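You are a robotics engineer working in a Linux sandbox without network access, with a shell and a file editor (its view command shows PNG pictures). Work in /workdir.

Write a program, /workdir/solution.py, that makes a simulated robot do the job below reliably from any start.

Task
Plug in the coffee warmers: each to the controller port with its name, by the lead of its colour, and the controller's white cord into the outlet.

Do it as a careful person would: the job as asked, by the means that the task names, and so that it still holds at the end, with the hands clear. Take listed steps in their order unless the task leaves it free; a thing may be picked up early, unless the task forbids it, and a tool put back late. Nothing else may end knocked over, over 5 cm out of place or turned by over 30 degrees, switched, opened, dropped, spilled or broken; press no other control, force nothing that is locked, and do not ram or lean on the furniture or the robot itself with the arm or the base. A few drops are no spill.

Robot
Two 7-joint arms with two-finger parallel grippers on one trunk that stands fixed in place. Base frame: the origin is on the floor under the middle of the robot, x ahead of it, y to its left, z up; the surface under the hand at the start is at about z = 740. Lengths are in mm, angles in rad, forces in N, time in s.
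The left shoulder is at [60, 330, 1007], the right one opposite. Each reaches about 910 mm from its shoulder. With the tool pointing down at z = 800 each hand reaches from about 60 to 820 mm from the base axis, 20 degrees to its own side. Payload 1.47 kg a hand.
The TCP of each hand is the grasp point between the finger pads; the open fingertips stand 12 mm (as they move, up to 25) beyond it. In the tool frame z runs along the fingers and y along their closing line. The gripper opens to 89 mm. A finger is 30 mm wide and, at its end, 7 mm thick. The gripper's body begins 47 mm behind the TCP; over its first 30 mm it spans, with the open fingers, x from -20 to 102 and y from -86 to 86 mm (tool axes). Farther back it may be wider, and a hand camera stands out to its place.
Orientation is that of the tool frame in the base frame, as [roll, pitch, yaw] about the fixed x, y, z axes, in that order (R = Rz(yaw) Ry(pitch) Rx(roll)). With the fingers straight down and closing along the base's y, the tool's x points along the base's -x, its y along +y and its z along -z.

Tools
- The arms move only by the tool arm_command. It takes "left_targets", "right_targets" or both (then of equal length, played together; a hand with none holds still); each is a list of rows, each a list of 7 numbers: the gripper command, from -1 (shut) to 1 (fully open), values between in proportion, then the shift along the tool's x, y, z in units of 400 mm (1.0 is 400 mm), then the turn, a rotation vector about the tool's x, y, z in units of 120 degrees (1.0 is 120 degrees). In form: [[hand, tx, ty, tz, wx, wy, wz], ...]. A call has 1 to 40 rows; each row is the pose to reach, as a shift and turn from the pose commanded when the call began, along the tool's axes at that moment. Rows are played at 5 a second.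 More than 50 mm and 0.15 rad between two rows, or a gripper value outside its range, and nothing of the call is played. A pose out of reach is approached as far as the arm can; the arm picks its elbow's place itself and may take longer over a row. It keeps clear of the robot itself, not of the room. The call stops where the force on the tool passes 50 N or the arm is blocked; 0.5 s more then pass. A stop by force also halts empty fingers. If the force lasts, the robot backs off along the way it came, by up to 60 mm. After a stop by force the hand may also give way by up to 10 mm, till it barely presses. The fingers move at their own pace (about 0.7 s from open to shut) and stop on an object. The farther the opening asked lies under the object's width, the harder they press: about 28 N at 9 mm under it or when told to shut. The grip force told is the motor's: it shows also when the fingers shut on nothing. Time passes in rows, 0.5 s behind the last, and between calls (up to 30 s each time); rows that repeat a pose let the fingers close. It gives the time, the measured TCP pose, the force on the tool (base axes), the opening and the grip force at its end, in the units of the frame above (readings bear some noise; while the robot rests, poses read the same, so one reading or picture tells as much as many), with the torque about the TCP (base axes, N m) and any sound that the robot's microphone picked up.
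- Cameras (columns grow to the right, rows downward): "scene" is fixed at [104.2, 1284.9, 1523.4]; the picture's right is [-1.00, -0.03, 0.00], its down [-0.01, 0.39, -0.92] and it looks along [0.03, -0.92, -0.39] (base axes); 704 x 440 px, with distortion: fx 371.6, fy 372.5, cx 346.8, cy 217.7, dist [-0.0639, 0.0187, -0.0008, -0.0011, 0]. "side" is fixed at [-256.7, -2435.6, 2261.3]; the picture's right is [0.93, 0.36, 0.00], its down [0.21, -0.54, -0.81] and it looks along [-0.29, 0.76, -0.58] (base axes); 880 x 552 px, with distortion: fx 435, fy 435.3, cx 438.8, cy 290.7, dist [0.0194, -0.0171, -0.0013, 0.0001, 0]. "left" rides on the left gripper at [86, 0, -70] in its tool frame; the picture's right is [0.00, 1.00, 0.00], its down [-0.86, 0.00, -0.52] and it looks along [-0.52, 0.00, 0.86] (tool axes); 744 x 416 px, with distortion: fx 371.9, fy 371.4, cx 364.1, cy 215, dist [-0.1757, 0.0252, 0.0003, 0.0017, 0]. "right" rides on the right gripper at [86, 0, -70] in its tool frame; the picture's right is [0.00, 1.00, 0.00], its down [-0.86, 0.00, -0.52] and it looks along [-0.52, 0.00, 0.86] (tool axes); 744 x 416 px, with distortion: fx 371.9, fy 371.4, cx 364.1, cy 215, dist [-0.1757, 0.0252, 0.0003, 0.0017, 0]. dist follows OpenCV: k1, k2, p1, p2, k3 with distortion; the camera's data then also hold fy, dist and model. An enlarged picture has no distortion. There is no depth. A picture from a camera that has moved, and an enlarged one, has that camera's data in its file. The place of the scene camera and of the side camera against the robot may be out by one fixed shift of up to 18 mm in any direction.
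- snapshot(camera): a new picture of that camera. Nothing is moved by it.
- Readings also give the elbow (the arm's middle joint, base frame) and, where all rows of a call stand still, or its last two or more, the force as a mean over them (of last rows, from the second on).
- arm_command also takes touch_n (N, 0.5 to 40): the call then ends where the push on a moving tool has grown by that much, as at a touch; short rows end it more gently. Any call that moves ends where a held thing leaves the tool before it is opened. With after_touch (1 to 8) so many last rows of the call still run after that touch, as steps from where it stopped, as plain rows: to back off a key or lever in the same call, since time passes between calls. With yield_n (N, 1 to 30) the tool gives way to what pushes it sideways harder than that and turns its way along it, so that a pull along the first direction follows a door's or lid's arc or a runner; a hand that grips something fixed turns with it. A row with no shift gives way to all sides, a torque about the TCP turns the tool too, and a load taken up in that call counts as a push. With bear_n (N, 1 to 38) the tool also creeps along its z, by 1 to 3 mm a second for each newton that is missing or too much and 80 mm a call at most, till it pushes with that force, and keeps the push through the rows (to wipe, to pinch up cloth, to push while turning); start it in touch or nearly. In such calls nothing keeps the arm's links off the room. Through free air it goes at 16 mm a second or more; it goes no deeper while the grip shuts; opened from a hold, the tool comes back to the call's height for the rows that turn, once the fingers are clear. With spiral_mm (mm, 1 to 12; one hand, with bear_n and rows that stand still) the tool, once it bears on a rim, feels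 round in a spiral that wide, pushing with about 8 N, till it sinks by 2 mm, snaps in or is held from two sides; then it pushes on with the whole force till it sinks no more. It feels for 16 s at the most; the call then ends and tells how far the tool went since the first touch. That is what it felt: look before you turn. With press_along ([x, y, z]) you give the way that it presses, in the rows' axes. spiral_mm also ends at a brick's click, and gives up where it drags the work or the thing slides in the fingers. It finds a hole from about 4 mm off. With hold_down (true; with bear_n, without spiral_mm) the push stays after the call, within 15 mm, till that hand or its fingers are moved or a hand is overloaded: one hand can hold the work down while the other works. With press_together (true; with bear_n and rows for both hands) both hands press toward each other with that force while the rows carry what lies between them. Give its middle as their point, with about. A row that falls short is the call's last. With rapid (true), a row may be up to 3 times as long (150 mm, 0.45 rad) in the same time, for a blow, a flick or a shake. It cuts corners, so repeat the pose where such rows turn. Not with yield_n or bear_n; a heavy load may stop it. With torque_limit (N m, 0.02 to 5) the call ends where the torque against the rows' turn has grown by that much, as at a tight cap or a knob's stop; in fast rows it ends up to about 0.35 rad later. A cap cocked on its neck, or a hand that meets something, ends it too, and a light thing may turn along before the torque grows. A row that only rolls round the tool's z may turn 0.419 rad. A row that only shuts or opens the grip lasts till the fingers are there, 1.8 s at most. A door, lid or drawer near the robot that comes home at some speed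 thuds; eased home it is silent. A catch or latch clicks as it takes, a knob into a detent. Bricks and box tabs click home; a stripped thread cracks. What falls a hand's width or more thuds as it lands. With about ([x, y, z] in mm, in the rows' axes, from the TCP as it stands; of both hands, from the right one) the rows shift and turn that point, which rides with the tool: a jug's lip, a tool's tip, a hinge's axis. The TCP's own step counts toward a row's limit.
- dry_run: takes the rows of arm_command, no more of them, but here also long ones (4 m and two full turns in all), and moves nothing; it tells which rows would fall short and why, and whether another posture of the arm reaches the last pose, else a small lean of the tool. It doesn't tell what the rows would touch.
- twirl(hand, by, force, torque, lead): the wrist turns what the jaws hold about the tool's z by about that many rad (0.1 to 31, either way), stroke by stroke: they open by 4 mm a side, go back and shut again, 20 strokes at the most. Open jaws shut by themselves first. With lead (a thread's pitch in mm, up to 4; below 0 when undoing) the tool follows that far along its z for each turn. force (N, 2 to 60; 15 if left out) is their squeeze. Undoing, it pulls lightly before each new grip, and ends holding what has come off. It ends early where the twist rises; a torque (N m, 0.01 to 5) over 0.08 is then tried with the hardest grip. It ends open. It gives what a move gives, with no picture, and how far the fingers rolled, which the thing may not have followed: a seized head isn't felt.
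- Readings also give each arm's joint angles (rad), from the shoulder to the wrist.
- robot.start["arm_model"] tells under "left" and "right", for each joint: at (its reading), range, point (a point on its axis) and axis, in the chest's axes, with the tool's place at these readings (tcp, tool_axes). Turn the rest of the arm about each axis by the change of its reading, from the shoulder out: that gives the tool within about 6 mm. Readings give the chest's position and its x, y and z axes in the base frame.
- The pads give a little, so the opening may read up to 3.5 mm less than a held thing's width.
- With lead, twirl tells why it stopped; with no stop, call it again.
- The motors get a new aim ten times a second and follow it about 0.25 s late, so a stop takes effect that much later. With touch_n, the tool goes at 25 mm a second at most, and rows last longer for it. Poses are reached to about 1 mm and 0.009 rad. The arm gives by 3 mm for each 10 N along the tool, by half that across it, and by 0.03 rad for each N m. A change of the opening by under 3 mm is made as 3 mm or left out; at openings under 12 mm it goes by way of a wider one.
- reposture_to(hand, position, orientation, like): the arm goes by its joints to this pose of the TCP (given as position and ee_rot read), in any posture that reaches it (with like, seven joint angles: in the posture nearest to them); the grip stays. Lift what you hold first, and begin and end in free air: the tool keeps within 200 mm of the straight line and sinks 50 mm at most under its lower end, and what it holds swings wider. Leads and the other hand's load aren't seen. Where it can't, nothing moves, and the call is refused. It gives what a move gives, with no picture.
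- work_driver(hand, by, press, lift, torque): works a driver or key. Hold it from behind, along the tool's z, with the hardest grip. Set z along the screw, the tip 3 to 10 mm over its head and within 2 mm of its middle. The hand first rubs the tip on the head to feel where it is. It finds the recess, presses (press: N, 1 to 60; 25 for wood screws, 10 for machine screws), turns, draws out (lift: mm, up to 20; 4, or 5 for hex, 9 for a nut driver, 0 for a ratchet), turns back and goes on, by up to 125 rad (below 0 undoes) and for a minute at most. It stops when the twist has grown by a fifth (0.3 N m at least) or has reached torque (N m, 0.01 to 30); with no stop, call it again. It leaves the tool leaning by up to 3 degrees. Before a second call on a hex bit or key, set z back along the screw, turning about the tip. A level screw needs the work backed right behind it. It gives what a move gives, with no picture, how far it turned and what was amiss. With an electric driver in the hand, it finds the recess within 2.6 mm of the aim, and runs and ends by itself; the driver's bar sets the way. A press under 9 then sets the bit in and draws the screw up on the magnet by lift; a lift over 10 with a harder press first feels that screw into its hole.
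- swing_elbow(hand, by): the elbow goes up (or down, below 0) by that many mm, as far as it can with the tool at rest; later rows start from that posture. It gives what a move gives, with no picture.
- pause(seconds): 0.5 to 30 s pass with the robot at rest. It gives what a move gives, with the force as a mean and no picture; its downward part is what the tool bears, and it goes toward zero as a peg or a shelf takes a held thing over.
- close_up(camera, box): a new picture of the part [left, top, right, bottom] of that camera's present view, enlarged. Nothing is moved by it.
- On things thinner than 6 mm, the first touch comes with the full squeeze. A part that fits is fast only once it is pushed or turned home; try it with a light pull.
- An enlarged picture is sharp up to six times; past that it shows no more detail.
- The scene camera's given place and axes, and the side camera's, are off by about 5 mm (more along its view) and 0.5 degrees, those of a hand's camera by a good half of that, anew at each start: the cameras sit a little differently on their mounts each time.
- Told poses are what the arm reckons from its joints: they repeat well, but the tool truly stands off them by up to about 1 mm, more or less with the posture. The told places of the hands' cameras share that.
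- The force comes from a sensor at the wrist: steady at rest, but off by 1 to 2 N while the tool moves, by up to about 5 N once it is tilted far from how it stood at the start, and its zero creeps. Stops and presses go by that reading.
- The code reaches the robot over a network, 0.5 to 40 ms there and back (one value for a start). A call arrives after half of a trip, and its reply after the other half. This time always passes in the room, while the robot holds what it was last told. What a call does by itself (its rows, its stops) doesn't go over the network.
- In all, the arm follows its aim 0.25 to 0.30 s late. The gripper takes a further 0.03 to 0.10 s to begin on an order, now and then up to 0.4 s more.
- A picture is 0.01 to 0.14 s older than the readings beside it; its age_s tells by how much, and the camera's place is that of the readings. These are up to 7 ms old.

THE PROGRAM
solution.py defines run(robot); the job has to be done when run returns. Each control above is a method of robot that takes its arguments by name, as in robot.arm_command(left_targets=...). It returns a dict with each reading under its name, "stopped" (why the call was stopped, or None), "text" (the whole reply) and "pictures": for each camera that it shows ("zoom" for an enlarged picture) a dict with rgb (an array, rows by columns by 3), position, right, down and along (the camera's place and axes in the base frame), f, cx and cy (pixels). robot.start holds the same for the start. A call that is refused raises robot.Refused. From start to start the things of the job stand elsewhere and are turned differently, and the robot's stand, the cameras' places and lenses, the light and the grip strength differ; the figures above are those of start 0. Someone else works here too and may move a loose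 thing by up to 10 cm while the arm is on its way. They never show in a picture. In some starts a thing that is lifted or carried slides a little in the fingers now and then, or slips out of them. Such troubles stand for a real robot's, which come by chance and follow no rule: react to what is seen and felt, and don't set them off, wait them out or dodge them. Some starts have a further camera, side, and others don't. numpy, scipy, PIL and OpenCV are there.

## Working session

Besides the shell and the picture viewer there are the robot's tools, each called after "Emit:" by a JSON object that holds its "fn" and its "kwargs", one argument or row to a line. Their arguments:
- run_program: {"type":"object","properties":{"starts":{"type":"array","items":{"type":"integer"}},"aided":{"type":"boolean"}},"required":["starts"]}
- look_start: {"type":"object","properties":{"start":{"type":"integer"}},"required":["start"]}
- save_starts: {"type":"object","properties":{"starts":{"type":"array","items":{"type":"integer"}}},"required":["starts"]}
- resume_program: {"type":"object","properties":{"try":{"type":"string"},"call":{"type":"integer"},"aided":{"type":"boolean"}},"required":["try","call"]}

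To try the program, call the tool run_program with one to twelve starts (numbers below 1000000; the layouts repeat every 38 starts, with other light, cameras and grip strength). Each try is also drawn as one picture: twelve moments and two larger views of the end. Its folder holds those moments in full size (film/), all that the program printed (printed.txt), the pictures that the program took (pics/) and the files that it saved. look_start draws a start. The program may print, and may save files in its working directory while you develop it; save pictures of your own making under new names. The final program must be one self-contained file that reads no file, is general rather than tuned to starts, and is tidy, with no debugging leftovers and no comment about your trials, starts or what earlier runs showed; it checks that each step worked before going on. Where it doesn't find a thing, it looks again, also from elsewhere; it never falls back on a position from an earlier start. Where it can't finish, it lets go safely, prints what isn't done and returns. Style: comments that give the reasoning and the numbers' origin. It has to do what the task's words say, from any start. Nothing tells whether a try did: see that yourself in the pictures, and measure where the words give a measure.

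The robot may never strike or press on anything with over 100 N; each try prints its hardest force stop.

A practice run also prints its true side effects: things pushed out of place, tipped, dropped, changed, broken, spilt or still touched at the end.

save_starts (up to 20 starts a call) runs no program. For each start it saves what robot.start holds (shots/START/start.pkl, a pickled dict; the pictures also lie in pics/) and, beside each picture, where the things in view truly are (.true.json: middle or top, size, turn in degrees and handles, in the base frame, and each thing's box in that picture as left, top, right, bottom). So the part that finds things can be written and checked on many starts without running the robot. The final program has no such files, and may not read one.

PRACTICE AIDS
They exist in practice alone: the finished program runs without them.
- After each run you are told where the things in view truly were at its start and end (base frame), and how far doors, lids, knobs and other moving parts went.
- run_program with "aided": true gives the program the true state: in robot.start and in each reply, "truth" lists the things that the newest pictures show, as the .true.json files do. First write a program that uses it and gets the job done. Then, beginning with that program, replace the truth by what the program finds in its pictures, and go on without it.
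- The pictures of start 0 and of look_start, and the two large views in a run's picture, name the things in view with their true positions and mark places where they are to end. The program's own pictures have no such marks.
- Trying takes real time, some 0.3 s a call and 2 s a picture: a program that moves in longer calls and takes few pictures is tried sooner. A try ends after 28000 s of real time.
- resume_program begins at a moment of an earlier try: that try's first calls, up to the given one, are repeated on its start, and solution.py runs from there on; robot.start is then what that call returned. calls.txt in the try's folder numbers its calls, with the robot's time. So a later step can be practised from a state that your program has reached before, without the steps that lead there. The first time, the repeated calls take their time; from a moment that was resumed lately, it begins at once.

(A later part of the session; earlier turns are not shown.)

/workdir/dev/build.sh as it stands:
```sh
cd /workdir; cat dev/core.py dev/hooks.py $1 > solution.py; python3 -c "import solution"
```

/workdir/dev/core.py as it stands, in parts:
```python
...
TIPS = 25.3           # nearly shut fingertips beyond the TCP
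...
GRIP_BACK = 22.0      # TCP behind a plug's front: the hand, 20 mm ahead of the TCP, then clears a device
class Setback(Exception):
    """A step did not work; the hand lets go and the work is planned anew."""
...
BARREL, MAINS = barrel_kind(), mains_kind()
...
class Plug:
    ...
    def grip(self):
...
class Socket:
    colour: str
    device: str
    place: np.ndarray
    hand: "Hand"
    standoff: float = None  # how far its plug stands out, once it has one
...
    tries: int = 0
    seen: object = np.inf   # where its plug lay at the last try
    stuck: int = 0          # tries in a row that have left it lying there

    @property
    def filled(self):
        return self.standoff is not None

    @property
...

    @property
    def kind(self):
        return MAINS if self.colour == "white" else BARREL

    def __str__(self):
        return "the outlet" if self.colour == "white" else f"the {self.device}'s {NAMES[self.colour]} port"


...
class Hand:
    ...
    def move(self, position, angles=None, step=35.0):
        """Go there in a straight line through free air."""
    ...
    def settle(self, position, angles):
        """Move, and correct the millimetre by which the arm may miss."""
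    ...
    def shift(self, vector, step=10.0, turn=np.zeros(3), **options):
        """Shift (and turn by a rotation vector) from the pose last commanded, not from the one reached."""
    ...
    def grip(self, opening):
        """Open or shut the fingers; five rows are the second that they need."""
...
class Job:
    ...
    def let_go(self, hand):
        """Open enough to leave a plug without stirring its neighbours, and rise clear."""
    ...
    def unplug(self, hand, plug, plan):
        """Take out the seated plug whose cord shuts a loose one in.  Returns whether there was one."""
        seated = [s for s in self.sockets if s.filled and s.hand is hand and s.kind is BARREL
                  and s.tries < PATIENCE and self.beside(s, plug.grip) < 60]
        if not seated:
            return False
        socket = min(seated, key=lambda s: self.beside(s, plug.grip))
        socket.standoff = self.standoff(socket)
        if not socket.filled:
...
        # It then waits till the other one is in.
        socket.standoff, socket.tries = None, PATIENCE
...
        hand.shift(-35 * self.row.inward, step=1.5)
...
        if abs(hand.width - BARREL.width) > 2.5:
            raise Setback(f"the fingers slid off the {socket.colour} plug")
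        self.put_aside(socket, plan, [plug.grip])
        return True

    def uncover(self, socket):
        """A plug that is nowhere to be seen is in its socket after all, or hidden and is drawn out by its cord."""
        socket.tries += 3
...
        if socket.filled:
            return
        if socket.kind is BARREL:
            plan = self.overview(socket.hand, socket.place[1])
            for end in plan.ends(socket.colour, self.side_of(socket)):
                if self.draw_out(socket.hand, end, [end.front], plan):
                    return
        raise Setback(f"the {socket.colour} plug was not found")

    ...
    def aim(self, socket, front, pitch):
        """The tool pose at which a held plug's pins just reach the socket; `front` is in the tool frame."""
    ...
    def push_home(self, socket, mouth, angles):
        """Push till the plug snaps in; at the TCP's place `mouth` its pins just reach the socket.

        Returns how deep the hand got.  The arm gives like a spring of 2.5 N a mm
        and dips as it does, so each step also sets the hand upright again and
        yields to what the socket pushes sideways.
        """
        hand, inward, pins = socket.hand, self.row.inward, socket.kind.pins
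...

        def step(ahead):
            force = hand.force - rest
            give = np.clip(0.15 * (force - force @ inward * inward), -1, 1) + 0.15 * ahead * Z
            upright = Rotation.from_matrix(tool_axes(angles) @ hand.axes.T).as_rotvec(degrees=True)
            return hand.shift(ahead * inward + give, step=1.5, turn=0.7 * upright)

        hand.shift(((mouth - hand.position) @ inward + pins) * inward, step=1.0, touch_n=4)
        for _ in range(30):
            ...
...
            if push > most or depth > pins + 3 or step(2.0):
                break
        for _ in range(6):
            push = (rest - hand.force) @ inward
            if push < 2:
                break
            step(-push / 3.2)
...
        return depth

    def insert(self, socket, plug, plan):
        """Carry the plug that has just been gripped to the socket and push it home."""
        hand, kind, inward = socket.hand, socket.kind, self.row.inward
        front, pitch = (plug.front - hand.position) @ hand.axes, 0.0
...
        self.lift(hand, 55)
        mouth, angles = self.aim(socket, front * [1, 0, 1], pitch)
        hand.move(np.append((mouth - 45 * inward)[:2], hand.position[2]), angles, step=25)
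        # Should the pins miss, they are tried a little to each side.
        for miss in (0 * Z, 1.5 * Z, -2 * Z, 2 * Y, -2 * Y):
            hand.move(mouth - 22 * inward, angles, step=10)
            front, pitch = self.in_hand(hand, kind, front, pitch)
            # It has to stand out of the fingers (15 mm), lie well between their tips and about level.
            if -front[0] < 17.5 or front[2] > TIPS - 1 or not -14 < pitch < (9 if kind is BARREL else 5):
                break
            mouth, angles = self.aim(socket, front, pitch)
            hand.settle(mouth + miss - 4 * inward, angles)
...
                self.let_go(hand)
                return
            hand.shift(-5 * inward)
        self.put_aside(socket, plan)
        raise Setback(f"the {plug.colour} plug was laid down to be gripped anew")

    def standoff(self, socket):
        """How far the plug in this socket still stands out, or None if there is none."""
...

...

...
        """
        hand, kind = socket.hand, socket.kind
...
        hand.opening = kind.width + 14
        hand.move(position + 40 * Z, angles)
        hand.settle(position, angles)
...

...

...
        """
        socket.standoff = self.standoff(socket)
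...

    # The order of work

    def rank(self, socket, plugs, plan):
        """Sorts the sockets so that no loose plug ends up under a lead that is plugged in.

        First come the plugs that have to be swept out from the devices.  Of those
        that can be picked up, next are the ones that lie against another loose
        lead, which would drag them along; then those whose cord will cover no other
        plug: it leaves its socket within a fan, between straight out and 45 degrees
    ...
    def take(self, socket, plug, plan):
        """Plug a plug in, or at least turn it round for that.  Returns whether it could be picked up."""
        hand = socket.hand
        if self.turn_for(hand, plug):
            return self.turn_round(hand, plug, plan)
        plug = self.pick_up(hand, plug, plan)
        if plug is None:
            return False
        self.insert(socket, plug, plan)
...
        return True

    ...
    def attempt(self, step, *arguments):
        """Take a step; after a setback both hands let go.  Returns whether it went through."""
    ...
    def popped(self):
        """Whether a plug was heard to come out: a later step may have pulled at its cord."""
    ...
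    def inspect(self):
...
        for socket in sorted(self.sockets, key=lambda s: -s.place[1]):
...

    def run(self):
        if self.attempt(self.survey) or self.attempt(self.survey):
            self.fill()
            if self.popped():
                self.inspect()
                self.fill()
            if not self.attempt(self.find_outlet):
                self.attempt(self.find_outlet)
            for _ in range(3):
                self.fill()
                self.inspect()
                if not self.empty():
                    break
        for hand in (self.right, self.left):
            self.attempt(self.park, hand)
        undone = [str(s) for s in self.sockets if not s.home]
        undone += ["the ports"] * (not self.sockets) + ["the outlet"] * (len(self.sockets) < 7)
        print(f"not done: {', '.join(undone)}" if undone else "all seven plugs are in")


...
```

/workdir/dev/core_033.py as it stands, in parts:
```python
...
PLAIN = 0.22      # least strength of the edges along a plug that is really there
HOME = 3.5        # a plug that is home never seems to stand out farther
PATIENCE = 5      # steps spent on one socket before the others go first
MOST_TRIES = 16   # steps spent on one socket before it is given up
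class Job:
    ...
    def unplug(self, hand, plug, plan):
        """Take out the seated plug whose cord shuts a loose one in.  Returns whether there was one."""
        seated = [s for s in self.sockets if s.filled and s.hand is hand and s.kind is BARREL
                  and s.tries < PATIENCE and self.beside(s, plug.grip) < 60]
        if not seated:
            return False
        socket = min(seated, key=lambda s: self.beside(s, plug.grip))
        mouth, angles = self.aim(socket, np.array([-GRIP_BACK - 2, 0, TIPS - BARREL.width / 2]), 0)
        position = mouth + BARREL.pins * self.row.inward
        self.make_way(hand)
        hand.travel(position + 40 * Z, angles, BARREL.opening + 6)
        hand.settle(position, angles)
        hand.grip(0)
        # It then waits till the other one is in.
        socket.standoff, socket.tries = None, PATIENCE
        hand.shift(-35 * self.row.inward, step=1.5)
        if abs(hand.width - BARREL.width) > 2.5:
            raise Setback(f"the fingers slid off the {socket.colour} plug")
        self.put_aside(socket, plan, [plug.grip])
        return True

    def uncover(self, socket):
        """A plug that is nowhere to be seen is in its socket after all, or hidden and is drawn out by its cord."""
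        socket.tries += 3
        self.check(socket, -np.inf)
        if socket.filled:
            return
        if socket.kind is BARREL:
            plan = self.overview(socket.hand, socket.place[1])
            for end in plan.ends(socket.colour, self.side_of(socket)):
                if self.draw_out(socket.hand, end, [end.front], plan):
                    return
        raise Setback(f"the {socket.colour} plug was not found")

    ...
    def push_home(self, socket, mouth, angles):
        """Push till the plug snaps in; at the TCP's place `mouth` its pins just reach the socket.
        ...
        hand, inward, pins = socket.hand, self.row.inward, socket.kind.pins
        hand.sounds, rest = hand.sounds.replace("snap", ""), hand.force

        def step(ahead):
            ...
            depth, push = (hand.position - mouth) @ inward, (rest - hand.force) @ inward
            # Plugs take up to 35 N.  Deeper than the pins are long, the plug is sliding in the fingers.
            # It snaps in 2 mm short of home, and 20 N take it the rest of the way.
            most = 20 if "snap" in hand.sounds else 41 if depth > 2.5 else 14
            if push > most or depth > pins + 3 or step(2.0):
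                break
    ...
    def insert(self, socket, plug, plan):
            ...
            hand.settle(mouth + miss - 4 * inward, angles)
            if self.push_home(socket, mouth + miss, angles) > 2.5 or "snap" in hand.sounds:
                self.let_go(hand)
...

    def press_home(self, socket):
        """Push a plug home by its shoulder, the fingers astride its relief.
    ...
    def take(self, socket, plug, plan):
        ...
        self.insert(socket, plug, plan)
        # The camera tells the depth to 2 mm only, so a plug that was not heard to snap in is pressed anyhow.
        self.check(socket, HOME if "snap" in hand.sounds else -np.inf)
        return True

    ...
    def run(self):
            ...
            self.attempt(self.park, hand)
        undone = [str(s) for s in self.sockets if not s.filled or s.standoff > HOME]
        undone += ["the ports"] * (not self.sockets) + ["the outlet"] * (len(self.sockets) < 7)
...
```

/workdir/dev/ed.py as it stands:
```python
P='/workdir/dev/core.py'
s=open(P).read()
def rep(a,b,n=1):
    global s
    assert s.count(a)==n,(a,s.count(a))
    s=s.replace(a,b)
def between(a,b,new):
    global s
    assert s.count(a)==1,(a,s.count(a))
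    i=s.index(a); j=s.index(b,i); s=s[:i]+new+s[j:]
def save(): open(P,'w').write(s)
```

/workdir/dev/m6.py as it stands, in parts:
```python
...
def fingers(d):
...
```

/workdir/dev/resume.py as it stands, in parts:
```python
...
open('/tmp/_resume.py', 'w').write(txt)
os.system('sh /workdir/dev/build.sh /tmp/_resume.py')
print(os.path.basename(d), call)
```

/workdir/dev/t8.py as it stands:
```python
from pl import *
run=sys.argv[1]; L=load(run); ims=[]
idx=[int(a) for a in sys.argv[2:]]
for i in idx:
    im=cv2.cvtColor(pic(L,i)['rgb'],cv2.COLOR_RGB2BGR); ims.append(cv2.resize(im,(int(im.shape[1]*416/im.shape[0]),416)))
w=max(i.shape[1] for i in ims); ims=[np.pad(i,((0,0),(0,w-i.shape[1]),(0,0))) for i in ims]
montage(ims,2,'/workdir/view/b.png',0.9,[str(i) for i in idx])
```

```bash
cd /workdir && cat > /tmp/e3.py <<'EOF'
import sys; sys.path.insert(0,'/workdir/dev')
import ed
from ed import rep, between, save
rep('''    standoff: float = None  # how far its plug stands out, once it has one
''', '''    standoff: float = None  # how far its plug stands out, once it has one
    snapped: bool = False   # whether that was heard to snap in
''')
rep('''        return self.standoff is not None

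''', '''        return self.standoff is not None

    @property
    def home(self):
        """A plug latches 1.5 mm short of home.  The camera mostly tells the depth to 0.8 mm,
        but at times is 3 mm out, so one that was heard to snap in gets the benefit of the doubt."""
        return self.filled and self.standoff < (3.5 if self.snapped else 0.8)

''')
rep('''HOME = 3.5        # a plug that is home never seems to stand out farther
''', '')
rep('''        hand.sounds, rest = hand.sounds.replace("snap", ""), hand.force
''', '''        heard, rest = hand.sounds.count("snap"), hand.force
''')
rep('''            # Plugs take up to 35 N.  Deeper than the pins are long, the plug is sliding in the fingers.
            # It snaps in 2 mm short of home, and 20 N take it the rest of the way.
            most = 20 if "snap" in hand.sounds else 41 if depth > 2.5 else 14
''', '''            socket.snapped |= hand.sounds.count("snap") > heard
            # Plugs take up to 35 N to latch, and 20 N the rest of the way; pins that have missed get less.
            most = 20 if hand.sounds.count("snap") > heard else 41 if depth > 2.5 else 14
            # Deeper than the pins are long, the plug is sliding in the fingers.
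''')
rep('''            step(-push / 3.2)
        return depth
''', '''            step(-push / 3.2)
        socket.snapped |= hand.sounds.count("snap") > heard
        return depth
''')
rep('''            socket.snapped |= hand.sounds.count("snap") > heard
            # Plugs''', '''            # Plugs''')
rep('''        front, pitch = (plug.front - hand.position) @ hand.axes, 0.0
''', '''        front, pitch = (plug.front - hand.position) @ hand.axes, 0.0
        socket.snapped = False
''')
rep('''> 2.5 or "snap" in hand.sounds:''', '''> 2.5 or socket.snapped:''')
between('''    def press_home(self, socket):''', '''    # The order of work''', '''    def take_seated(self, socket, astride=False):
        """Grip a plug that is in its socket, or set the fingers astride its relief, 3 mm behind its shoulder.

        Returns the tool pose at which its pins would just reach the socket.
        """
        hand, kind = socket.hand, socket.kind
        back = kind.length + 15 if astride else GRIP_BACK + 2
        mouth, angles = self.aim(socket, np.array([-back, 0, TIPS - kind.width / 2 - 2]), 0)
        position = mouth + (kind.pins - socket.standoff - 3 * astride) * self.row.inward
        hand.opening = kind.width + 14
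        hand.move(position + 40 * Z, angles)
        hand.settle(position, angles)
        hand.grip(kind.neck + 1 if astride else 0)
        return mouth, angles

    def check(self, socket, doubt):
        """See whether this socket has its plug, and push it on while it is not home, or once if in doubt.

        A plug that was held askew jams, and goes in when it is gripped anew in line with the
        socket.  One that slides in the grip is pushed by its shoulder, which takes no friction.
        """
        socket.standoff = self.standoff(socket)
        for astride in (False, True, False):
            if socket.filled and (doubt or not socket.home):
                self.push_home(socket, *self.take_seated(socket, astride))
                socket.hand.shift(-2 * astride * self.row.inward)
                self.let_go(socket.hand)
                socket.standoff, doubt = self.standoff(socket), False

''')
between('''        mouth, angles = self.aim(socket, np.array([-GRIP_BACK - 2, 0, TIPS - BARREL.width / 2]), 0)''', '''        # It then waits till''', '''        socket.standoff = self.standoff(socket)
        if not socket.filled:
            raise Setback(f"the plug has come out of {socket}")
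        self.take_seated(socket)
''')
rep('''        hand.shift(-35 * self.row.inward, step=1.5)
''', '''        sounds = hand.sounds
        hand.shift(-35 * self.row.inward, step=1.5)
        hand.sounds = sounds  # this pop is meant
''')
rep("self.check(socket, -np.inf)", "self.check(socket, doubt=True)")
rep('''        # The camera tells the depth to 2 mm only, so a plug that was not heard to snap in is pressed anyhow.
        self.check(socket, HOME if "snap" in hand.sounds else -np.inf)
''', '''        self.check(socket, doubt=not socket.snapped)
''')
rep('''        for socket in sorted(self.sockets, key=lambda s: -s.place[1]):
            self.attempt(self.check, socket, HOME / 2 if self.popped() else HOME)
''', '''        doubt, self.left.sounds, self.right.sounds = self.popped(), "", ""
        for socket in sorted(self.sockets, key=lambda s: -s.place[1]):
            self.attempt(self.check, socket, doubt)
''')
rep("if not s.filled or s.standoff > HOME]", "if not s.home]")
save()
EOF
python /tmp/e3.py && grep -n "HOME" dev/core.py; sed -i "s/'press_home', 'lay_down'/'take_seated', 'lay_down'/; s/'\[press'/'[take_s'/" dev/hooks.py; sed -i "s/Socket(c, d, np.array(p), getattr(s, h), f)/Socket(c, d, np.array(p), getattr(s, h), f, f is not None)/" dev/resume.py
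cat > dev/x3.py <<'EOF'

def _exp(s):
    socket = next(k for k in s.sockets if k.colour == 'orange' and k.device == 'controller')
    socket.hand.opening = 25
    s.check(socket, True)
    print('home', socket.home, socket.snapped)
    # a pop in doubt: every seated plug is pushed once more
    s.right.sounds = 'pop'
    for k in s.sockets:
        if k.filled: s.check(k, True)
    s.push_home(socket, *s.take_seated(socket, True)); socket.hand.shift(-2 * s.row.inward); s.let_go(socket.hand); s.standoff(socket)
Job.run = _exp
EOF
dev/py dev/resume.py 033_start126 160 dev/x3.py
```

```text
033_start126 160
```

Emit:
{"fn": "resume_program", "kwargs": {
  "try": "033_start126",
  "call": 160
}}

```text
start 126: the program ran to its end; ended at 368 s after 120 calls; force stops 0; side effects: none; picture: runs/035_start126/film.png
truly, at the start (base frame, mm): green lead middle [571.0, 25.0, 743.0]; green plug middle [575.0, 336.0, 746.0], turned 180.0 degrees; green plug middle [564.0, -287.0, 746.0], turned -173.0 degrees; orange lead middle [543.0, 104.0, 743.0]; orange plug middle [557.0, 418.0, 746.0], turned -12.0 degrees; orange plug middle [534.0, -210.0, 746.0], turned 179.0 degrees; blue lead middle [656.0, 63.0, 743.0]; blue plug middle [676.0, 374.0, 746.0], turned -11.0 degrees; blue plug middle [638.0, -248.0, 746.0], turned 180.0 degrees; white mains cord middle [626.0, -383.0, 746.0]; white mains plug middle [608.0, -464.0, 754.0], turned -90.0 degrees
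truly, at the end (base frame, mm): green lead middle [555.0, -21.0, 750.0]; green plug middle [565.0, 258.0, 746.0], turned 177.0 degrees; green plug middle [685.0, -142.0, 780.0], turned 136.0 degrees; orange lead middle [570.0, -18.0, 750.0]; orange plug middle [558.0, 300.0, 746.0], turned 176.0 degrees; orange plug middle [685.0, -278.0, 781.0], turned 20.0 degrees; blue lead middle [624.0, 44.0, 748.0]; blue plug middle [674.0, 352.0, 746.0], turned 171.0 degrees; blue plug middle [685.0, -210.0, 780.0], turned 112.0 degrees; white mains cord middle [626.0, -383.0, 746.0]; white mains plug middle [608.0, -464.0, 754.0], turned -90.0 degrees; catch pan middle [648.0, -575.0, 751.0], turned -90.0 degrees; clear hopper middle [796.0, -575.0, 793.0], turned -90.0 degrees; red knob middle [535.0, -635.0, 754.0], turned -90.0 degrees; wheel housing middle [655.0, -715.0, 760.0], turned -90.0 degrees; black chute middle [555.0, -715.0, 759.0], turned -90.0 degrees
    [take_seated 162] 
    [take_seated 182] 
    [take_seated 208] 
    [take_seated 233] 
    [take_seated 256] 
[cpu] 5 pics 9
```

```bash
cd /workdir && cat $(ls -d runs/* | tail -1)/trace.txt | cut -c1-250
```

```text
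    [behind 162] [-1.4  0.   0.5  2.4] strength 0.59 
    standoff the controller's DECAF port 4.1
    [take_seated 162] 
    push 4.9/-0 4.9/5 5.0/10 5.0/15 5.7/18 6.6/18 8.5/21*(0.2,-0.1) 8.2/1
    [behind 180] [1.5 0.2 0.6 2.4] strength 0.60 
    standoff the controller's DECAF port 1.1
home True True
    [behind 182] [ 1.7 -0.   0.5  2.5] strength 0.60 
    standoff the controller's DECAF port 1.0
    [take_seated 182] 
    push 8.1/-0 8.2/6 8.3/11 8.3/16 8.4/20 8.5/25 8.5/28 8.5/32 9.0/36 10.2/37 11.6/38 13.7/38 13.1/9 13.2/2 13.4/0
    [behind 206] [ 2.4  0.3  0.7 -0.7] strength 0.59 
    standoff the controller's DECAF port 0.1
    [behind 208] [ 2.4 -0.   0.4 -0.6] strength 0.47 
    standoff the controller's REGULAR port 0.4
    [take_seated 208] 
    push 9.0/3 9.0/7 9.1/11 9.2/16 9.3/21 9.3/24 9.4/28 9.4/32 10.3/34 11.1/36 12.6/36 12.3/8 12.3/2 12.3/1
    [behind 231] [ 2.4  0.1  0.3 -0.4] strength 0.47 
    standoff the controller's REGULAR port 0.4
    [behind 233] [ 3.2  0.4  0.5 -0.7] strength 0.50 
    standoff the controller's HOT WATER port -0.6
    [take_seated 233] 
    push 9.3/-0 9.4/4 9.5/10 9.5/15 9.5/20 9.6/24 9.7/27 9.9/31 10.9/34 12.3/34 13.2/37 12.7/8 12.8/2
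    [behind 256] [ 2.7  0.1  0.5 -0.2] strength 0.51 
    standoff the controller's HOT WATER port 0.0
    [take_seated 256] 
    push 9.0/-0 10.7/2 10.8/6 11.0/11 11.0/15 10.7/20 11.1/24 11.2/28 11.1/33 11.1/36 11.2/41 10.5/11 10.3/5 10.2/2
    [behind 280] [ 3.3 -0.2  0.3 -1.9] strength 0.45 
    standoff the controller's DECAF port -0.4
[cpu] 5 pics 9
```

```bash
cd /workdir && cat > /tmp/e4.py <<'EOF'
import sys; sys.path.insert(0,'/workdir/dev')
import ed
from ed import rep, between, save
between('''        for _ in range(30):
            depth, push =''', '''        for _ in range(6):''', '''        enough = 41  # plugs take up to 35 N to latch
        for _ in range(30):
            depth, push = (hand.position - mouth) @ inward, (rest - hand.force) @ inward
            if hand.sounds.count("snap") > heard:
                enough = min(enough, max(push + 7, 20))  # a little more takes it the last 1.5 mm
            # Pins that have missed get only 14 N.  Deeper than they are long, the plug is sliding in the fingers.
            if push > (enough if depth > 2.5 else 14) or depth > pins + 3 or step(2.0):
                break
''')
save()
EOF
python /tmp/e4.py; sed -n 718,735p dev/core.py; sed -n 1020,1290p dev/core.py; awk 'length>120' dev/core.py; python -m pyflakes dev/core.py 2>&1 | head
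```

```text
        cast = np.median(grey, 0)
        self.gains = cast.mean() / cast
        fingers = finger_model()
        self.camera_shift, met = fit_outline(
            view, -bright, lambda x: [placed(solids, self.position - self.axes @ x, self.axes) for solids in fingers],
            np.zeros(3), [5] * 3, (8, 5, 2, 1, 1))
        return met > 0.85


# ---------------------------------------------------------------- the job

PLUG_ROOM = 56.0  # so far from the devices a plug that lies along them can be picked up, the hand leaning
CORD_ROOM = 75.0  # the same for a cord, the hand upright
NEAREST = 350.0   # nothing is laid down nearer to the robot, for the table ends at about x = 250
PLAIN = 0.22      # least strength of the edges along a plug that is really there
PATIENCE = 5      # steps spent on one socket before the others go first
MOST_TRIES = 16   # steps spent on one socket before it is given up

        room = cv2.distanceTransform(np.uint8(~plan.others(plug.colour)), cv2.DIST_L2, 5)
        spots = plug.front + grid(np.arange(-220, 121, 10), np.arange(-200, 201, 10), [0])
        body = spots[:, None] + np.arange(-70, 11, 10)[:, None] * axes(yaw)[:, 0]
        score = np.minimum(plan.at(room, body).min(1), 40) - 0.06 * np.linalg.norm(spots - plug.front, axis=1)
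        if len(shunned):
            score += np.minimum(np.linalg.norm((spots[:, None] - shunned)[..., :2], axis=2).min(1), 55)
        score -= 0.5 * np.maximum(110 - self.row.gap(body).min(1), 0) + np.maximum(NEAREST - body[..., 0].min(1), 0)
        score -= np.maximum(np.linalg.norm((spots - hand.shoulder)[:, :2], axis=1) - 620, 0)
        # Toward the cord it always has slack; the other way it might tug at the far end.
        score -= 0.3 * np.maximum((spots - plug.front) @ axes(plug.yaw)[:, 0], 0)
        return spots[score.argmax()]

    def lay_down(self, hand, position, angles):
        hand.move(np.append(position[:2], hand.position[2]), angles, step=20)
        hand.shift((self.table + TIPS + 1 - hand.position[2]) * Z, step=4, touch_n=4)
        self.let_go(hand)

    def put_aside(self, socket, plan, shunned=()):
        """Lay down a plug that is held before its socket."""
        plug = Plug(socket.colour, socket.place - 110 * self.row.inward, 0)
        goal = self.free_spot(socket.hand, plan, plug, 0, shunned) - GRIP_BACK * X
        self.lay_down(socket.hand, goal, (self.row.yaw, 0, 0))

    def beside(self, socket, point):
        """How far a point of the table lies from a seated plug and its cord, which hangs out to 80 mm."""
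        hanging = socket.place - np.arange(0, 81, 10)[:, None] * self.row.inward
        return np.linalg.norm((hanging - point)[:, :2], axis=1).min()

    def beside_seated(self, point):
        return min((self.beside(s, point) for s in self.sockets if s.filled), default=np.inf)

    def draw_out(self, hand, plug, spots, plan):
        """Move a lead's end off the first of these spots and onto none of them.

        It is gripped by the free hold that is nearest to that spot.  Returns whether there was one.
        """
        holds = plan.holds(plug)
        for i in np.argsort([np.linalg.norm(hold[0] - spots[0]) for hold in holds]):
            point, yaw, width = holds[i]
            point, opening = np.append(point[:2], self.table + width / 2), width + 13
            stances = [a for turn in (0, 180) if (a := self.stance(hand, [point], yaw + turn, opening, 0)) is not None]
            free = not plan.in_the_way(plug.colour, point, yaw, width, opening + 2)
            if stances and free and self.beside_seated(point) > 30:
                break
        else:
            return False
        angles = stances[0]
        near = self.hover(hand, point, angles, opening)
        zone = point + grid(np.arange(-12, 13), np.arange(-opening / 2, opening / 2 + 0.1), [0]) @ axes(yaw).T
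        own = near.at(near.masks[plug.colour], zone)
        if own.sum() < 10 * CORD:
            raise Setback(f"the {plug.colour} lead is no longer there")
        self.touch_down(hand, self.grip_position(zone[own].mean(0), angles, opening), angles)
        hand.grip(0)
        if not 1 < hand.width < width + 5:
            raise Setback(f"the fingers shut to {hand.width} mm on the {plug.colour} lead")
        # The lead moves along with the hand up to some 50 mm beyond the hold.
        end = np.array([hold[0] for hold in holds[:i + 10]]) - plug.front
        spot = self.free_spot(hand, plan, plug, plug.yaw, np.concatenate([spot - end for spot in spots]))
        # From a far hold the plug only follows a pull along the cord.
        goal = hand.position + spot - plug.front + 0.25 * (point - plug.front)
        goal[0] = max(goal[0], NEAREST)
        # The bend behind a seated plug gives 40 mm of slack.
        for anchor in (s.place for s in self.sockets if s.filled and s.colour == plug.colour):
            share = (np.linalg.norm(point - anchor) + 40) / np.linalg.norm(goal - anchor)
            goal = anchor + min(share, 1) * (goal - anchor)
        # A barrel plug is lifted over its neighbours; the mains plug is dragged, so that it stays upright.
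        self.lift(hand, min(25 + 0.6 * np.linalg.norm(point - plug.front), 110) if plug.kind is BARREL else 20)
        # A lead that is caught somewhere is left there: 5 N may pull a plug out.
        hand.shift((goal - hand.position) * [1, 1, 0], step=5, touch_n=4)
        self.lay_down(hand, hand.position, angles)
        return True

    def hook(self, hand, plug, plan):
        """Sweep a lead's end away from the devices with shut fingers, slanted in behind its plug or cord.

        At 40 degrees only the fingertips come near the wall.  Their lower edge
        then stands 15 mm from it, and the lead's own width is needed besides.
        Returns whether there was need of this and a place for it, 50 mm from any seated plug.
        """
        inward = self.row.inward
        angles = np.array([self.row.yaw + 90 * hand.side, 0, -40 * hand.side])

        def landing(point, width):
            return point + min(width + 6, self.row.gap(point) - 15) * inward

        def fitness(hold):
            point, _, width = hold
            others = plan.in_the_way(plug.colour, landing(point, width) + 3 * inward, self.row.yaw + 90, 0, 0)
            return min(self.row.gap(point) - width - 15, 0), not others - {plug.colour}

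        holds = [hold for hold in plan.holds(plug, 270)
                 if self.row.gap(hold[0]) < CORD_ROOM + 15 and self.beside_seated(hold[0]) > 50
                 and hand.reaches(hold[0] + 90 * Z, angles)]
        if not holds or self.row.gap(plug.grip) > CORD_ROOM:
            return False
        point, _, width = max(holds, key=fitness)
        edge = np.append(landing(point, width)[:2], self.table)
        position = edge - tool_axes(angles) @ [0, FINGER * hand.side, TIPS]
        self.make_way(hand)
        hand.travel(position + 70 * Z, angles, 0)
        self.touch_down(hand, position, angles)
        hand.shift(0.7 * Z)
        far = max(self.row.gap(point) + 30, PLUG_ROOM if width > CORD else CORD_ROOM)
        stopped = hand.shift(-(far - width - self.row.gap(edge)) * inward, step=4, touch_n=8)
        hand.shift(20 * Z + 4 * inward)
        if stopped:
            raise Setback(f"the {plug.colour} lead could not be swept out")
        return True

    def unplug(self, hand, plug, plan):
        """Take out the seated plug whose cord shuts a loose one in.  Returns whether there was one."""
        seated = [s for s in self.sockets if s.filled and s.hand is hand and s.kind is BARREL
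                  and s.tries < PATIENCE and self.beside(s, plug.grip) < 60]
        if not seated:
            return False
        socket = min(seated, key=lambda s: self.beside(s, plug.grip))
        socket.standoff = self.standoff(socket)
        if not socket.filled:
            raise Setback(f"the plug has come out of {socket}")
        self.take_seated(socket)
        # It then waits till the other one is in.
        socket.standoff, socket.tries = None, PATIENCE
        sounds = hand.sounds
        hand.shift(-35 * self.row.inward, step=1.5)
        hand.sounds = sounds  # this pop is meant
        if abs(hand.width - BARREL.width) > 2.5:
            raise Setback(f"the fingers slid off the {socket.colour} plug")
        self.put_aside(socket, plan, [plug.grip])
        return True

    def uncover(self, socket):
        """A plug that is nowhere to be seen is in its socket after all, or hidden and is drawn out by its cord."""
        socket.tries += 3
        self.check(socket, doubt=True)
        if socket.filled:
            return
        if socket.kind is BARREL:
            plan = self.overview(socket.hand, socket.place[1])
            for end in plan.ends(socket.colour, self.side_of(socket)):
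                if self.draw_out(socket.hand, end, [end.front], plan):
                    return
        raise Setback(f"the {socket.colour} plug was not found")

    def turn_round(self, hand, plug, plan):
        """Turn a plug that points where the wrist cannot follow, gripping it the other way round."""
        plug = self.pick_up(hand, plug, plan, turn=180)
        if plug is None:
            return False
        # Of the turns that the wrist can make, the one that leaves the plug best for the next grip.
        turns = [t for t in range(-150, 151, 10) if hand.wrist_yaw(hand.position, hand.angles[0] + t, 15) is not None
                 and abs(hand.wrist_yaw(hand.position, hand.angles[0] + t) - hand.angles[0] - t) < 1]
        turn = min(turns, key=lambda t: abs(wrap(plug.yaw + t - 60 * hand.side)) + 0.2 * abs(t))
        goal = self.free_spot(hand, plan, plug, plug.yaw + turn) - GRIP_BACK * axes(plug.yaw + turn)[:, 0]
        self.lift(hand, 30)
        self.lay_down(hand, goal, (hand.angles[0] + turn, 0, 0))
        return True

    # Plugging in

    def in_hand(self, hand, kind, front, pitch):
        """Where the held plug's front now is in the tool frame, and its pitch against the hand."""
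        if abs(hand.width - kind.width) > 2.5:
            raise Setback("the plug has left the fingers")
        frame = hand.axes @ tool_axes((0, 0, 0)) @ axes(0, pitch)
        place = hand.position + hand.axes @ (front * [1, 0, 1])  # the fingers centre it
        view = hand.look_closely(place - (kind.length / 2 + 2) * frame[:, 0], 62)
        offset, strength = fit_from_behind(view, kind.held(hand.width), kind.cord, place, frame, [3.5, 0.3, 3.5, 7])
        if strength < PLAIN:
            raise Setback("the held plug was not made out")
        return (place + frame @ offset[:3] - hand.position) @ hand.axes, pitch + offset[3]

    def aim(self, socket, front, pitch):
        """The tool pose at which a held plug's pins just reach the socket; `front` is in the tool frame."""
        hand, kind = socket.hand, socket.kind
        pins = front + tool_axes((0, 0, 0)) @ axes(0, pitch)[:, 0] * kind.pins
        # Leaning toward the device, the hand would soon touch it; the socket takes up the rest.
        tilt = max(-pitch, -3)
        # A round plug may be rolled, which brings the wrist nearer to its shoulder.
        for roll in range(0, 31 if kind is BARREL else 1, 5):
            angles = np.array([self.row.yaw, tilt, -roll * hand.side])
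            position = socket.place - tool_axes(angles) @ pins
            if hand.reaches(position + kind.pins * self.row.inward, angles):
                break
        return position, angles

    def push_home(self, socket, mouth, angles):
        """Push till the plug snaps in; at the TCP's place `mouth` its pins just reach the socket.

        Returns how deep the hand got.  The arm gives like a spring of 2.5 N a mm
        and dips as it does, so each step also sets the hand upright again and
        yields to what the socket pushes sideways.
        """
        hand, inward, pins = socket.hand, self.row.inward, socket.kind.pins
        heard, rest = hand.sounds.count("snap"), hand.force

        def step(ahead):
            force = hand.force - rest
            give = np.clip(0.15 * (force - force @ inward * inward), -1, 1) + 0.15 * ahead * Z
            upright = Rotation.from_matrix(tool_axes(angles) @ hand.axes.T).as_rotvec(degrees=True)
            return hand.shift(ahead * inward + give, step=1.5, turn=0.7 * upright)

        hand.shift(((mouth - hand.position) @ inward + pins) * inward, step=1.0, touch_n=4)
        enough = 41  # plugs take up to 35 N to latch
        for _ in range(30):
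            depth, push = (hand.position - mouth) @ inward, (rest - hand.force) @ inward
            if hand.sounds.count("snap") > heard:
                enough = min(enough, max(push + 7, 20))  # a little more takes it the last 1.5 mm
            # Pins that have missed get only 14 N.  Deeper than they are long, the plug is sliding in the fingers.
            if push > (enough if depth > 2.5 else 14) or depth > pins + 3 or step(2.0):
                break
        for _ in range(6):
            push = (rest - hand.force) @ inward
            if push < 2:
                break
            step(-push / 3.2)
        socket.snapped |= hand.sounds.count("snap") > heard
        return depth

    def insert(self, socket, plug, plan):
        """Carry the plug that has just been gripped to the socket and push it home."""
        hand, kind, inward = socket.hand, socket.kind, self.row.inward
        front, pitch = (plug.front - hand.position) @ hand.axes, 0.0
        socket.snapped = False
        self.lift(hand, 55)
        mouth, angles = self.aim(socket, front * [1, 0, 1], pitch)
        hand.move(np.append((mouth - 45 * inward)[:2], hand.position[2]), angles, step=25)
        # Should the pins miss, they are tried a little to each side.
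        for miss in (0 * Z, 1.5 * Z, -2 * Z, 2 * Y, -2 * Y):
            hand.move(mouth - 22 * inward, angles, step=10)
            front, pitch = self.in_hand(hand, kind, front, pitch)
            # It has to stand out of the fingers (15 mm), lie well between their tips and about level.
            if -front[0] < 17.5 or front[2] > TIPS - 1 or not -14 < pitch < (9 if kind is BARREL else 5):
                break
            mouth, angles = self.aim(socket, front, pitch)
            hand.settle(mouth + miss - 4 * inward, angles)
            if self.push_home(socket, mouth + miss, angles) > 2.5 or socket.snapped:
                self.let_go(hand)
                return
            hand.shift(-5 * inward)
        self.put_aside(socket, plan)
        raise Setback(f"the {plug.colour} plug was laid down to be gripped anew")

    def standoff(self, socket):
        """How far the plug in this socket still stands out, or None if there is none."""
        kind, frame = socket.kind, axes(self.row.yaw)
        guess = socket.place - kind.pins / 3 * self.row.inward
        view = self.study(socket.hand, socket.place - 20 * self.row.inward, 70)
        if kind is BARREL:
            shoulder = view.project(guess + np.arange(-30, -18)[:, None] * self.row.inward)
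            there = np.median(sample(view.tint(socket.colour), shoulder[None])) > 15
        else:
            there = fit_outlet(view, self.row, socket.place) is None
        if not there:
            return None
        offset, _ = fit_from_behind(view, kind.seated, kind.cord, guess, frame, [kind.pins / 2, 0.7, 0.7, 2])
        # The camera looks down at 45 degrees, so a plug that seems high seems as much farther in.
        return kind.pins / 3 - offset[0] - offset[2]

    def take_seated(self, socket, astride=False):
        """Grip a plug that is in its socket, or set the fingers astride its relief, 3 mm behind its shoulder.

        Returns the tool pose at which its pins would just reach the socket.
        """
        hand, kind = socket.hand, socket.kind
        back = kind.length + 15 if astride else GRIP_BACK + 2
        mouth, angles = self.aim(socket, np.array([-back, 0, TIPS - kind.width / 2 - 2]), 0)
        position = mouth + (kind.pins - socket.standoff - 3 * astride) * self.row.inward
        hand.opening = kind.width + 14
        hand.move(position + 40 * Z, angles)
        hand.settle(position, angles)
        return socket.tries // PATIENCE, not cramped, way is None, not tangled, covered // 15, combing, side * socket.place[1]
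python3.13: No module named pyflakes
```

```bash
cd /workdir && cat runs/033_start132/trace.txt | sed -n '/hook 169/,/comb 241/p' | cut -c1-180; echo ======; cat runs/033_start116/trace.txt | sed -n '3,45p' | cut -c1-180; echo =====; cat runs/033_start118/trace.txt | sed -n '/comb 156/,/comb 224/p' | cut -c1-180
```

```text
    [hook 169] green 
[call 180]
      rank orange gap 131 y 484 yaw 84 [0, 1, 0, 1, 0, 0]
      rank green gap 61 y 541 yaw 92 [0, 1, 0, 0, 3, 45]
      rank blue gap 75 y 539 yaw 96 [0, 1, 0, 0, 0, 49]
    [lying 185] [621.5 560.8 746.2] yaw 98.3 pitch 0.2 met 0.92 [0.92, 0.92, 0.68, 0.28] 
the warmer's HOT WATER port: blue plug at [621. 561.], heading 98
    [lying 189] [618.3 561.8 745.3] yaw 98.2 pitch 0.7 met 0.99 [0.98, 0.98, 0.51, 0.3, 0.99, 0.45, 0.66, 0.26] 
    [touch 194] 4.1 angles [98.2  0.  -0. ]
setback: the fingers came down on something
[call 194]
      rank orange gap 131 y 482 yaw 84 [0, 1, 0, 1, 0, 0]
      rank green gap 60 y 541 yaw 92 [0, 1, 0, 0, 3, 45]
      rank blue gap 75 y 539 yaw 96 [0, 1, 0, 0, 0, 49]
    [lying 199] [621.5 561.2 746.2] yaw 98.0 pitch 0.1 met 0.92 [0.92, 0.91, 0.76, 0.29] 
the warmer's HOT WATER port: blue plug at [621. 561.], heading 98
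    [lying 203] [618.1 561.4 745.8] yaw 97.9 pitch 0.8 met 0.95 [0.95, 0.93, 0.5, 0.36, 0.93, 0.46, 0.73, 0.27] 
    [touch 207] 7.3 angles [97.9  0.  -0. ]
setback: the fingers came down on something
[call 207]
      rank orange gap 131 y 482 yaw 84 [0, 1, 0, 1, 0, 0]
      rank green gap 60 y 542 yaw 84 [0, 1, 0, 0, 3, 40]
      rank blue gap 75 y 538 yaw 96 [0, 1, 0, 0, 0, 45]
    [lying 212] [621.5 560.7 746.2] yaw 97.0 pitch 0.0 met 0.93 [0.93, 0.92, 0.72, 0.39] 
the warmer's HOT WATER port: blue plug at [621. 561.], heading 97
    [touch 220] -0.5 angles [80.3  0.  -0. ]
    [lay_down 224] 
    [draw_out 212] blue 
[call 228]
      rank orange gap 132 y 481 yaw 82 [0, 1, 0, 1, 0, 0]
      rank green gap 64 y 547 yaw 65 [0, 1, 0, 1, 3, 0]
      rank blue gap 116 y 391 yaw 50 [0, 1, 0, 0, 0, 50]
    [lying 233] [597.9 409.2 746.2] yaw 49.9 pitch -0.0 met 0.92 [0.92, 0.92, 0.78, 0.25] 
the warmer's HOT WATER port: blue plug at [598. 409.], heading 50
    [lying 237] [595.6 410.2 746.5] yaw 49.9 pitch 0.5 met 0.94 [0.94, 0.94, 0.52, 0.35, 0.94, 0.93, 0.68, 0.26] 
    [touch 241] -0.9 angles [49.9  0.  -0. ]
    [comb 241] blue [49.  0.] open 0
======
[call 43]
      rank orange gap 158 y -76 yaw -84 [0, 1, 0, 1, 2, 0]
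      rank green gap 37 y -83 yaw -88 [0, 0, 1, 1, 0, 0]
      rank blue gap 89 y -125 yaw -90 [0, 1, 0, 1, 1, 0]
    [lying 48] [ 613.1 -105.   745.2] yaw -90.9 pitch 3.1 met 0.97 [0.97, 0.96, 0.64, 0.34] 
the controller's REGULAR port: green plug at [ 613. -105.], heading -91
    [touch 57] -0.2 angles [-89.8   0.   40. ]
    [hook 48] green 
[call 60]
      rank orange gap 158 y -75 yaw -85 [0, 1, 0, 1, 2, 0]
      rank green gap 74 y -80 yaw -102 [0, 0, 1, 0, 0, 0]
      rank blue gap 89 y -124 yaw -90 [0, 1, 0, 0, 1, 5]
    [lying 65] [ 571.1 -102.3  745.4] yaw -104.6 pitch 2.7 met 0.99 [0.93, 0.99, 0.65, 0.25] 
the controller's REGULAR port: green plug at [ 571. -102.], heading -105
    [touch 71] 4.2 angles [-89.8   0.   40. ]
    [hook 65] green 
setback: the green lead could not be swept out
[call 74]
      rank orange gap 158 y -76 yaw -84 [0, 1, 0, 1, 3, 0]
      rank green gap 91 y -80 yaw -106 [0, 1, 1, 0, 0, 0]
      rank blue gap 108 y -125 yaw -90 [0, 1, 0, 0, 1, 5]
    [lying 79] [ 542.7 -146.6  745.4] yaw -91.5 pitch 1.4 met 0.93 [0.93, 0.93, 0.49, 0.36] 
the controller's HOT WATER port: blue plug at [ 543. -147.], heading -92
    [lying 83] [ 543.2 -148.4  745.5] yaw -90.9 pitch -2.1 met 0.98 [0.98, 0.97, 0.51, 0.46, 0.98, 0.94, 0.97, 0.24] 
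    [touch 87] 0.2 angles [-90.9   0.    0. ]
    [behind 93] [-0.2  0.4  1.4  3.7] strength 0.45 
    held at [-22.4   0.4  18.5] pitch 3.7
    push 2.5/-1 3.4/1 4.8/3 5.9/6 7.0/7 8.7/9 9.8/9 11.5/9*(-0.2,0.1) 11.5/14 11.6/19 11.7/24 11.5/5 11.3/1
    [behind 111] [ 3.7  0.4  0.9 -0.2] strength 0.51 
    standoff the controller's HOT WATER port -1.4
[call 111]
      rank orange gap 158 y -76 yaw -84 [0, 1, 0, 1, 3, 0]
      rank green gap 91 y -79 yaw -106 [0, 1, 0, 1, 0, 0]
    [lying 116] [554.7 -99.8 745.2] yaw -105.3 pitch -0.5 met 0.93 [0.93, 0.93, 0.68, 0.34] 
the controller's REGULAR port: green plug at [ 555. -100.], heading -105
    [lying 120] [ 555.  -102.7  745.3] yaw -105.4 pitch -1.8 met 0.99 [0.96, 0.95, 0.7, 0.4, 0.96, 0.59, 0.99, 0.26] 
    [touch 125] 0.3 angles [-105.4    0.     0. ]
    [comb 125] green [5. 0.] open 19.0
    [behind 135] [-0.1  0.1  0.7  0.8] strength 0.42 
    held at [-21.6   0.1  19.6] pitch 0.8
    push 1.3/1 2.9/2 3.6/3 5.0/6 6.3/8 7.0/8 8.6/9 10.1/9*(-0.9,-0.0) 10.4/14 10.4/18 10.5/22 10.3/6 10.2/3 10.3/2 10.3/-0
    [behind 157] [ 2.1 -0.4  0.5 -1.5] strength 0.50 
    standoff the controller's REGULAR port 0.5
=====
    [comb 156] blue [35. -0.] open 19.0
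    [behind 166] [-0.9 -0.3  6.3 23.1] strength 0.41 
    held at [-21.   -0.3  14.4] pitch 23.1
    [lay_down 166] 
setback: the blue plug was laid down to be gripped anew
[call 170]
      rank blue gap 169 y -154 yaw -30 [0, 1, 0, 1, 0, 0]
    [lying 175] [ 550.8 -164.7  746. ] yaw -31.6 pitch -0.9 met 0.94 [0.94, 0.93, 0.71, 0.25] 
the controller's HOT WATER port: blue plug at [ 551. -165.], heading -32
    [lying 179] [ 549.8 -164.6  746.5] yaw -31.7 pitch -2.2 met 0.99 [0.98, 0.98, 0.61, 0.4, 0.98, 0.99, 0.63, 0.41] 
    [touch 183] 0.2 angles [-31.7   0.    0. ]
    [behind 189] [ 0.5 -0.3  1.   0.7] strength 0.43 
    held at [-22.4  -0.3  18.3] pitch 0.7
    push 0.7/-1 1.2/3 2.6/5 3.5/6 4.3/8 4.8/12 6.0/15 7.4/14 9.4/14*(-0.4,1.0) 9.7/18 9.8/23 9.5/5 9.5/0
    [behind 209] [ 3.1 -0.   0.6 -0.3] strength 0.46 
    standoff the controller's HOT WATER port -0.5
[call 209]
      rank orange gap 80 y 378 yaw 86 [0, 1, 0, 0, 0, 50]
      rank green gap 142 y 395 yaw 79 [0, 1, 0, 1, 4, 0]
      rank blue gap 96 y 403 yaw 87 [0, 1, 0, 0, 0, 25]
    [lying 216] [604.7 426.5 746.5] yaw 87.6 pitch 0.4 met 0.95 [0.94, 0.94, 0.95, 0.34] 
the warmer's HOT WATER port: blue plug at [605. 426.], heading 88
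    [lying 220] [604.7 425.6 746.2] yaw 87.5 pitch -0.6 met 0.93 [0.93, 0.92, 0.65, 0.44, 0.93, 0.92, 0.69, 0.44] 
    [touch 224] -0.4 angles [87.5  0.  -0. ]
    [comb 224] blue [25.  0.] open 19.0
```

```bash
cd /workdir && dev/py dev/t8.py 033_start132 188 189 202 203; python dev/t7.py 033_start132 186 208 left | grep -v "joints allow" | cut -c1-110
```

```text
186 reposture_to {'hand': 'left', 'position': [617.5163103530659, 587.999734014461, 940.3]} [617.4 588.4 939.5
187 arm_command {} [618.6 587.4 816.3] [-180.   -0.  -82.] F [-0.3  0.2 -0.1] w 0.0 J [-1.06, 0.86, 0.86, 1.54
188 snapshot
189 close_up
190 arm_command {} [614.6 584.8 816.3] [180.   0. -82.] F [-0.3  0.   0.1] w 18.8 J [-1.08, 0.86, 0.88, 1.55, 
191 arm_command {} [614.8 584.7 815.5] [180.   0. -82.] F [-0.1  0.2  0.1] w 18.8 J [-1.08, 0.86, 0.88, 1.55, 
192 arm_command {'touch_n': 6} [615.6 584.2 783.6] [180.   0. -82.] F [-0.2  0.1  0. ] w 18.8 J [-1.06, 0.91, 
193 arm_command {} [614.5 584.3 783.6] [180.   0. -82.] F [-0.2  0.  -0.1] w 18.8 J [-1.06, 0.9, 0.84, 1.56, -
194 arm_command {'touch_n': 3} [615.3 584.6 769.9] [180.   0. -82.] F [-0.2 -0.1 -0.1] w 18.8 J [-1.05, 0.93, 
195 arm_command {} [613.9 584.8 941. ] [180.   0. -82.] F [ 0.  -0.1 -0.2] w 18.8 J [-1.09, 0.71, 0.97, 1.41, 
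196 reposture_to {'hand': 'left', 'position': [455.0, 400.0, 1100.518983622585]} [ 454.8  400.3 1100.2] [180. 
197 arm_command {} [ 455.   399.7 1100.9] [ 180.   -8. -180.] F [-0.4 -0.1 -0.5] w 88.8 J [-1.58, 0.77, 2.01, 
198 snapshot
199 close_up
200 reposture_to {'hand': 'left', 'position': [617.6257914950675, 588.4332950185444, 940.3]} [617.8 589.  940.
201 arm_command {} [617.6 588.7 815. ] [180.   0. -82.] F [-0.3  0.1  0. ] w 0.0 J [-1.1, 0.9, 0.92, 1.52, -0.
202 snapshot
203 close_up
204 arm_command {} [615.5 578.8 816. ] [180.   0. -82.] F [-0.2  0.1  0. ] w 18.8 J [-1.1, 0.88, 0.93, 1.56, -
205 arm_command {'touch_n': 6} [615.8 578.5 784.2] [180.   0. -82.] F [-0.4  0.1 -0.1] w 18.8 J [-1.08, 0.93, 
206 arm_command {} [615.6 579.5 784.2] [-180.   -0.  -82.] F [-0.3  0.  -0.1] w 18.8 J [-1.09, 0.92, 0.89, 1.5
207 arm_command {'touch_n': 3} [615.7 580.1 773.1] [-180.   -0.  -82.] F [-0.3 -0.1 -0.1] w 18.8 J [-1.08, 0.9
208 arm_command {} [616.1 578.4 940.7] [-180.    0.  -82.] F [-0.1  0.   0. ] w 18.8 J [-1.12, 0.73, 1.02, 1.4
```

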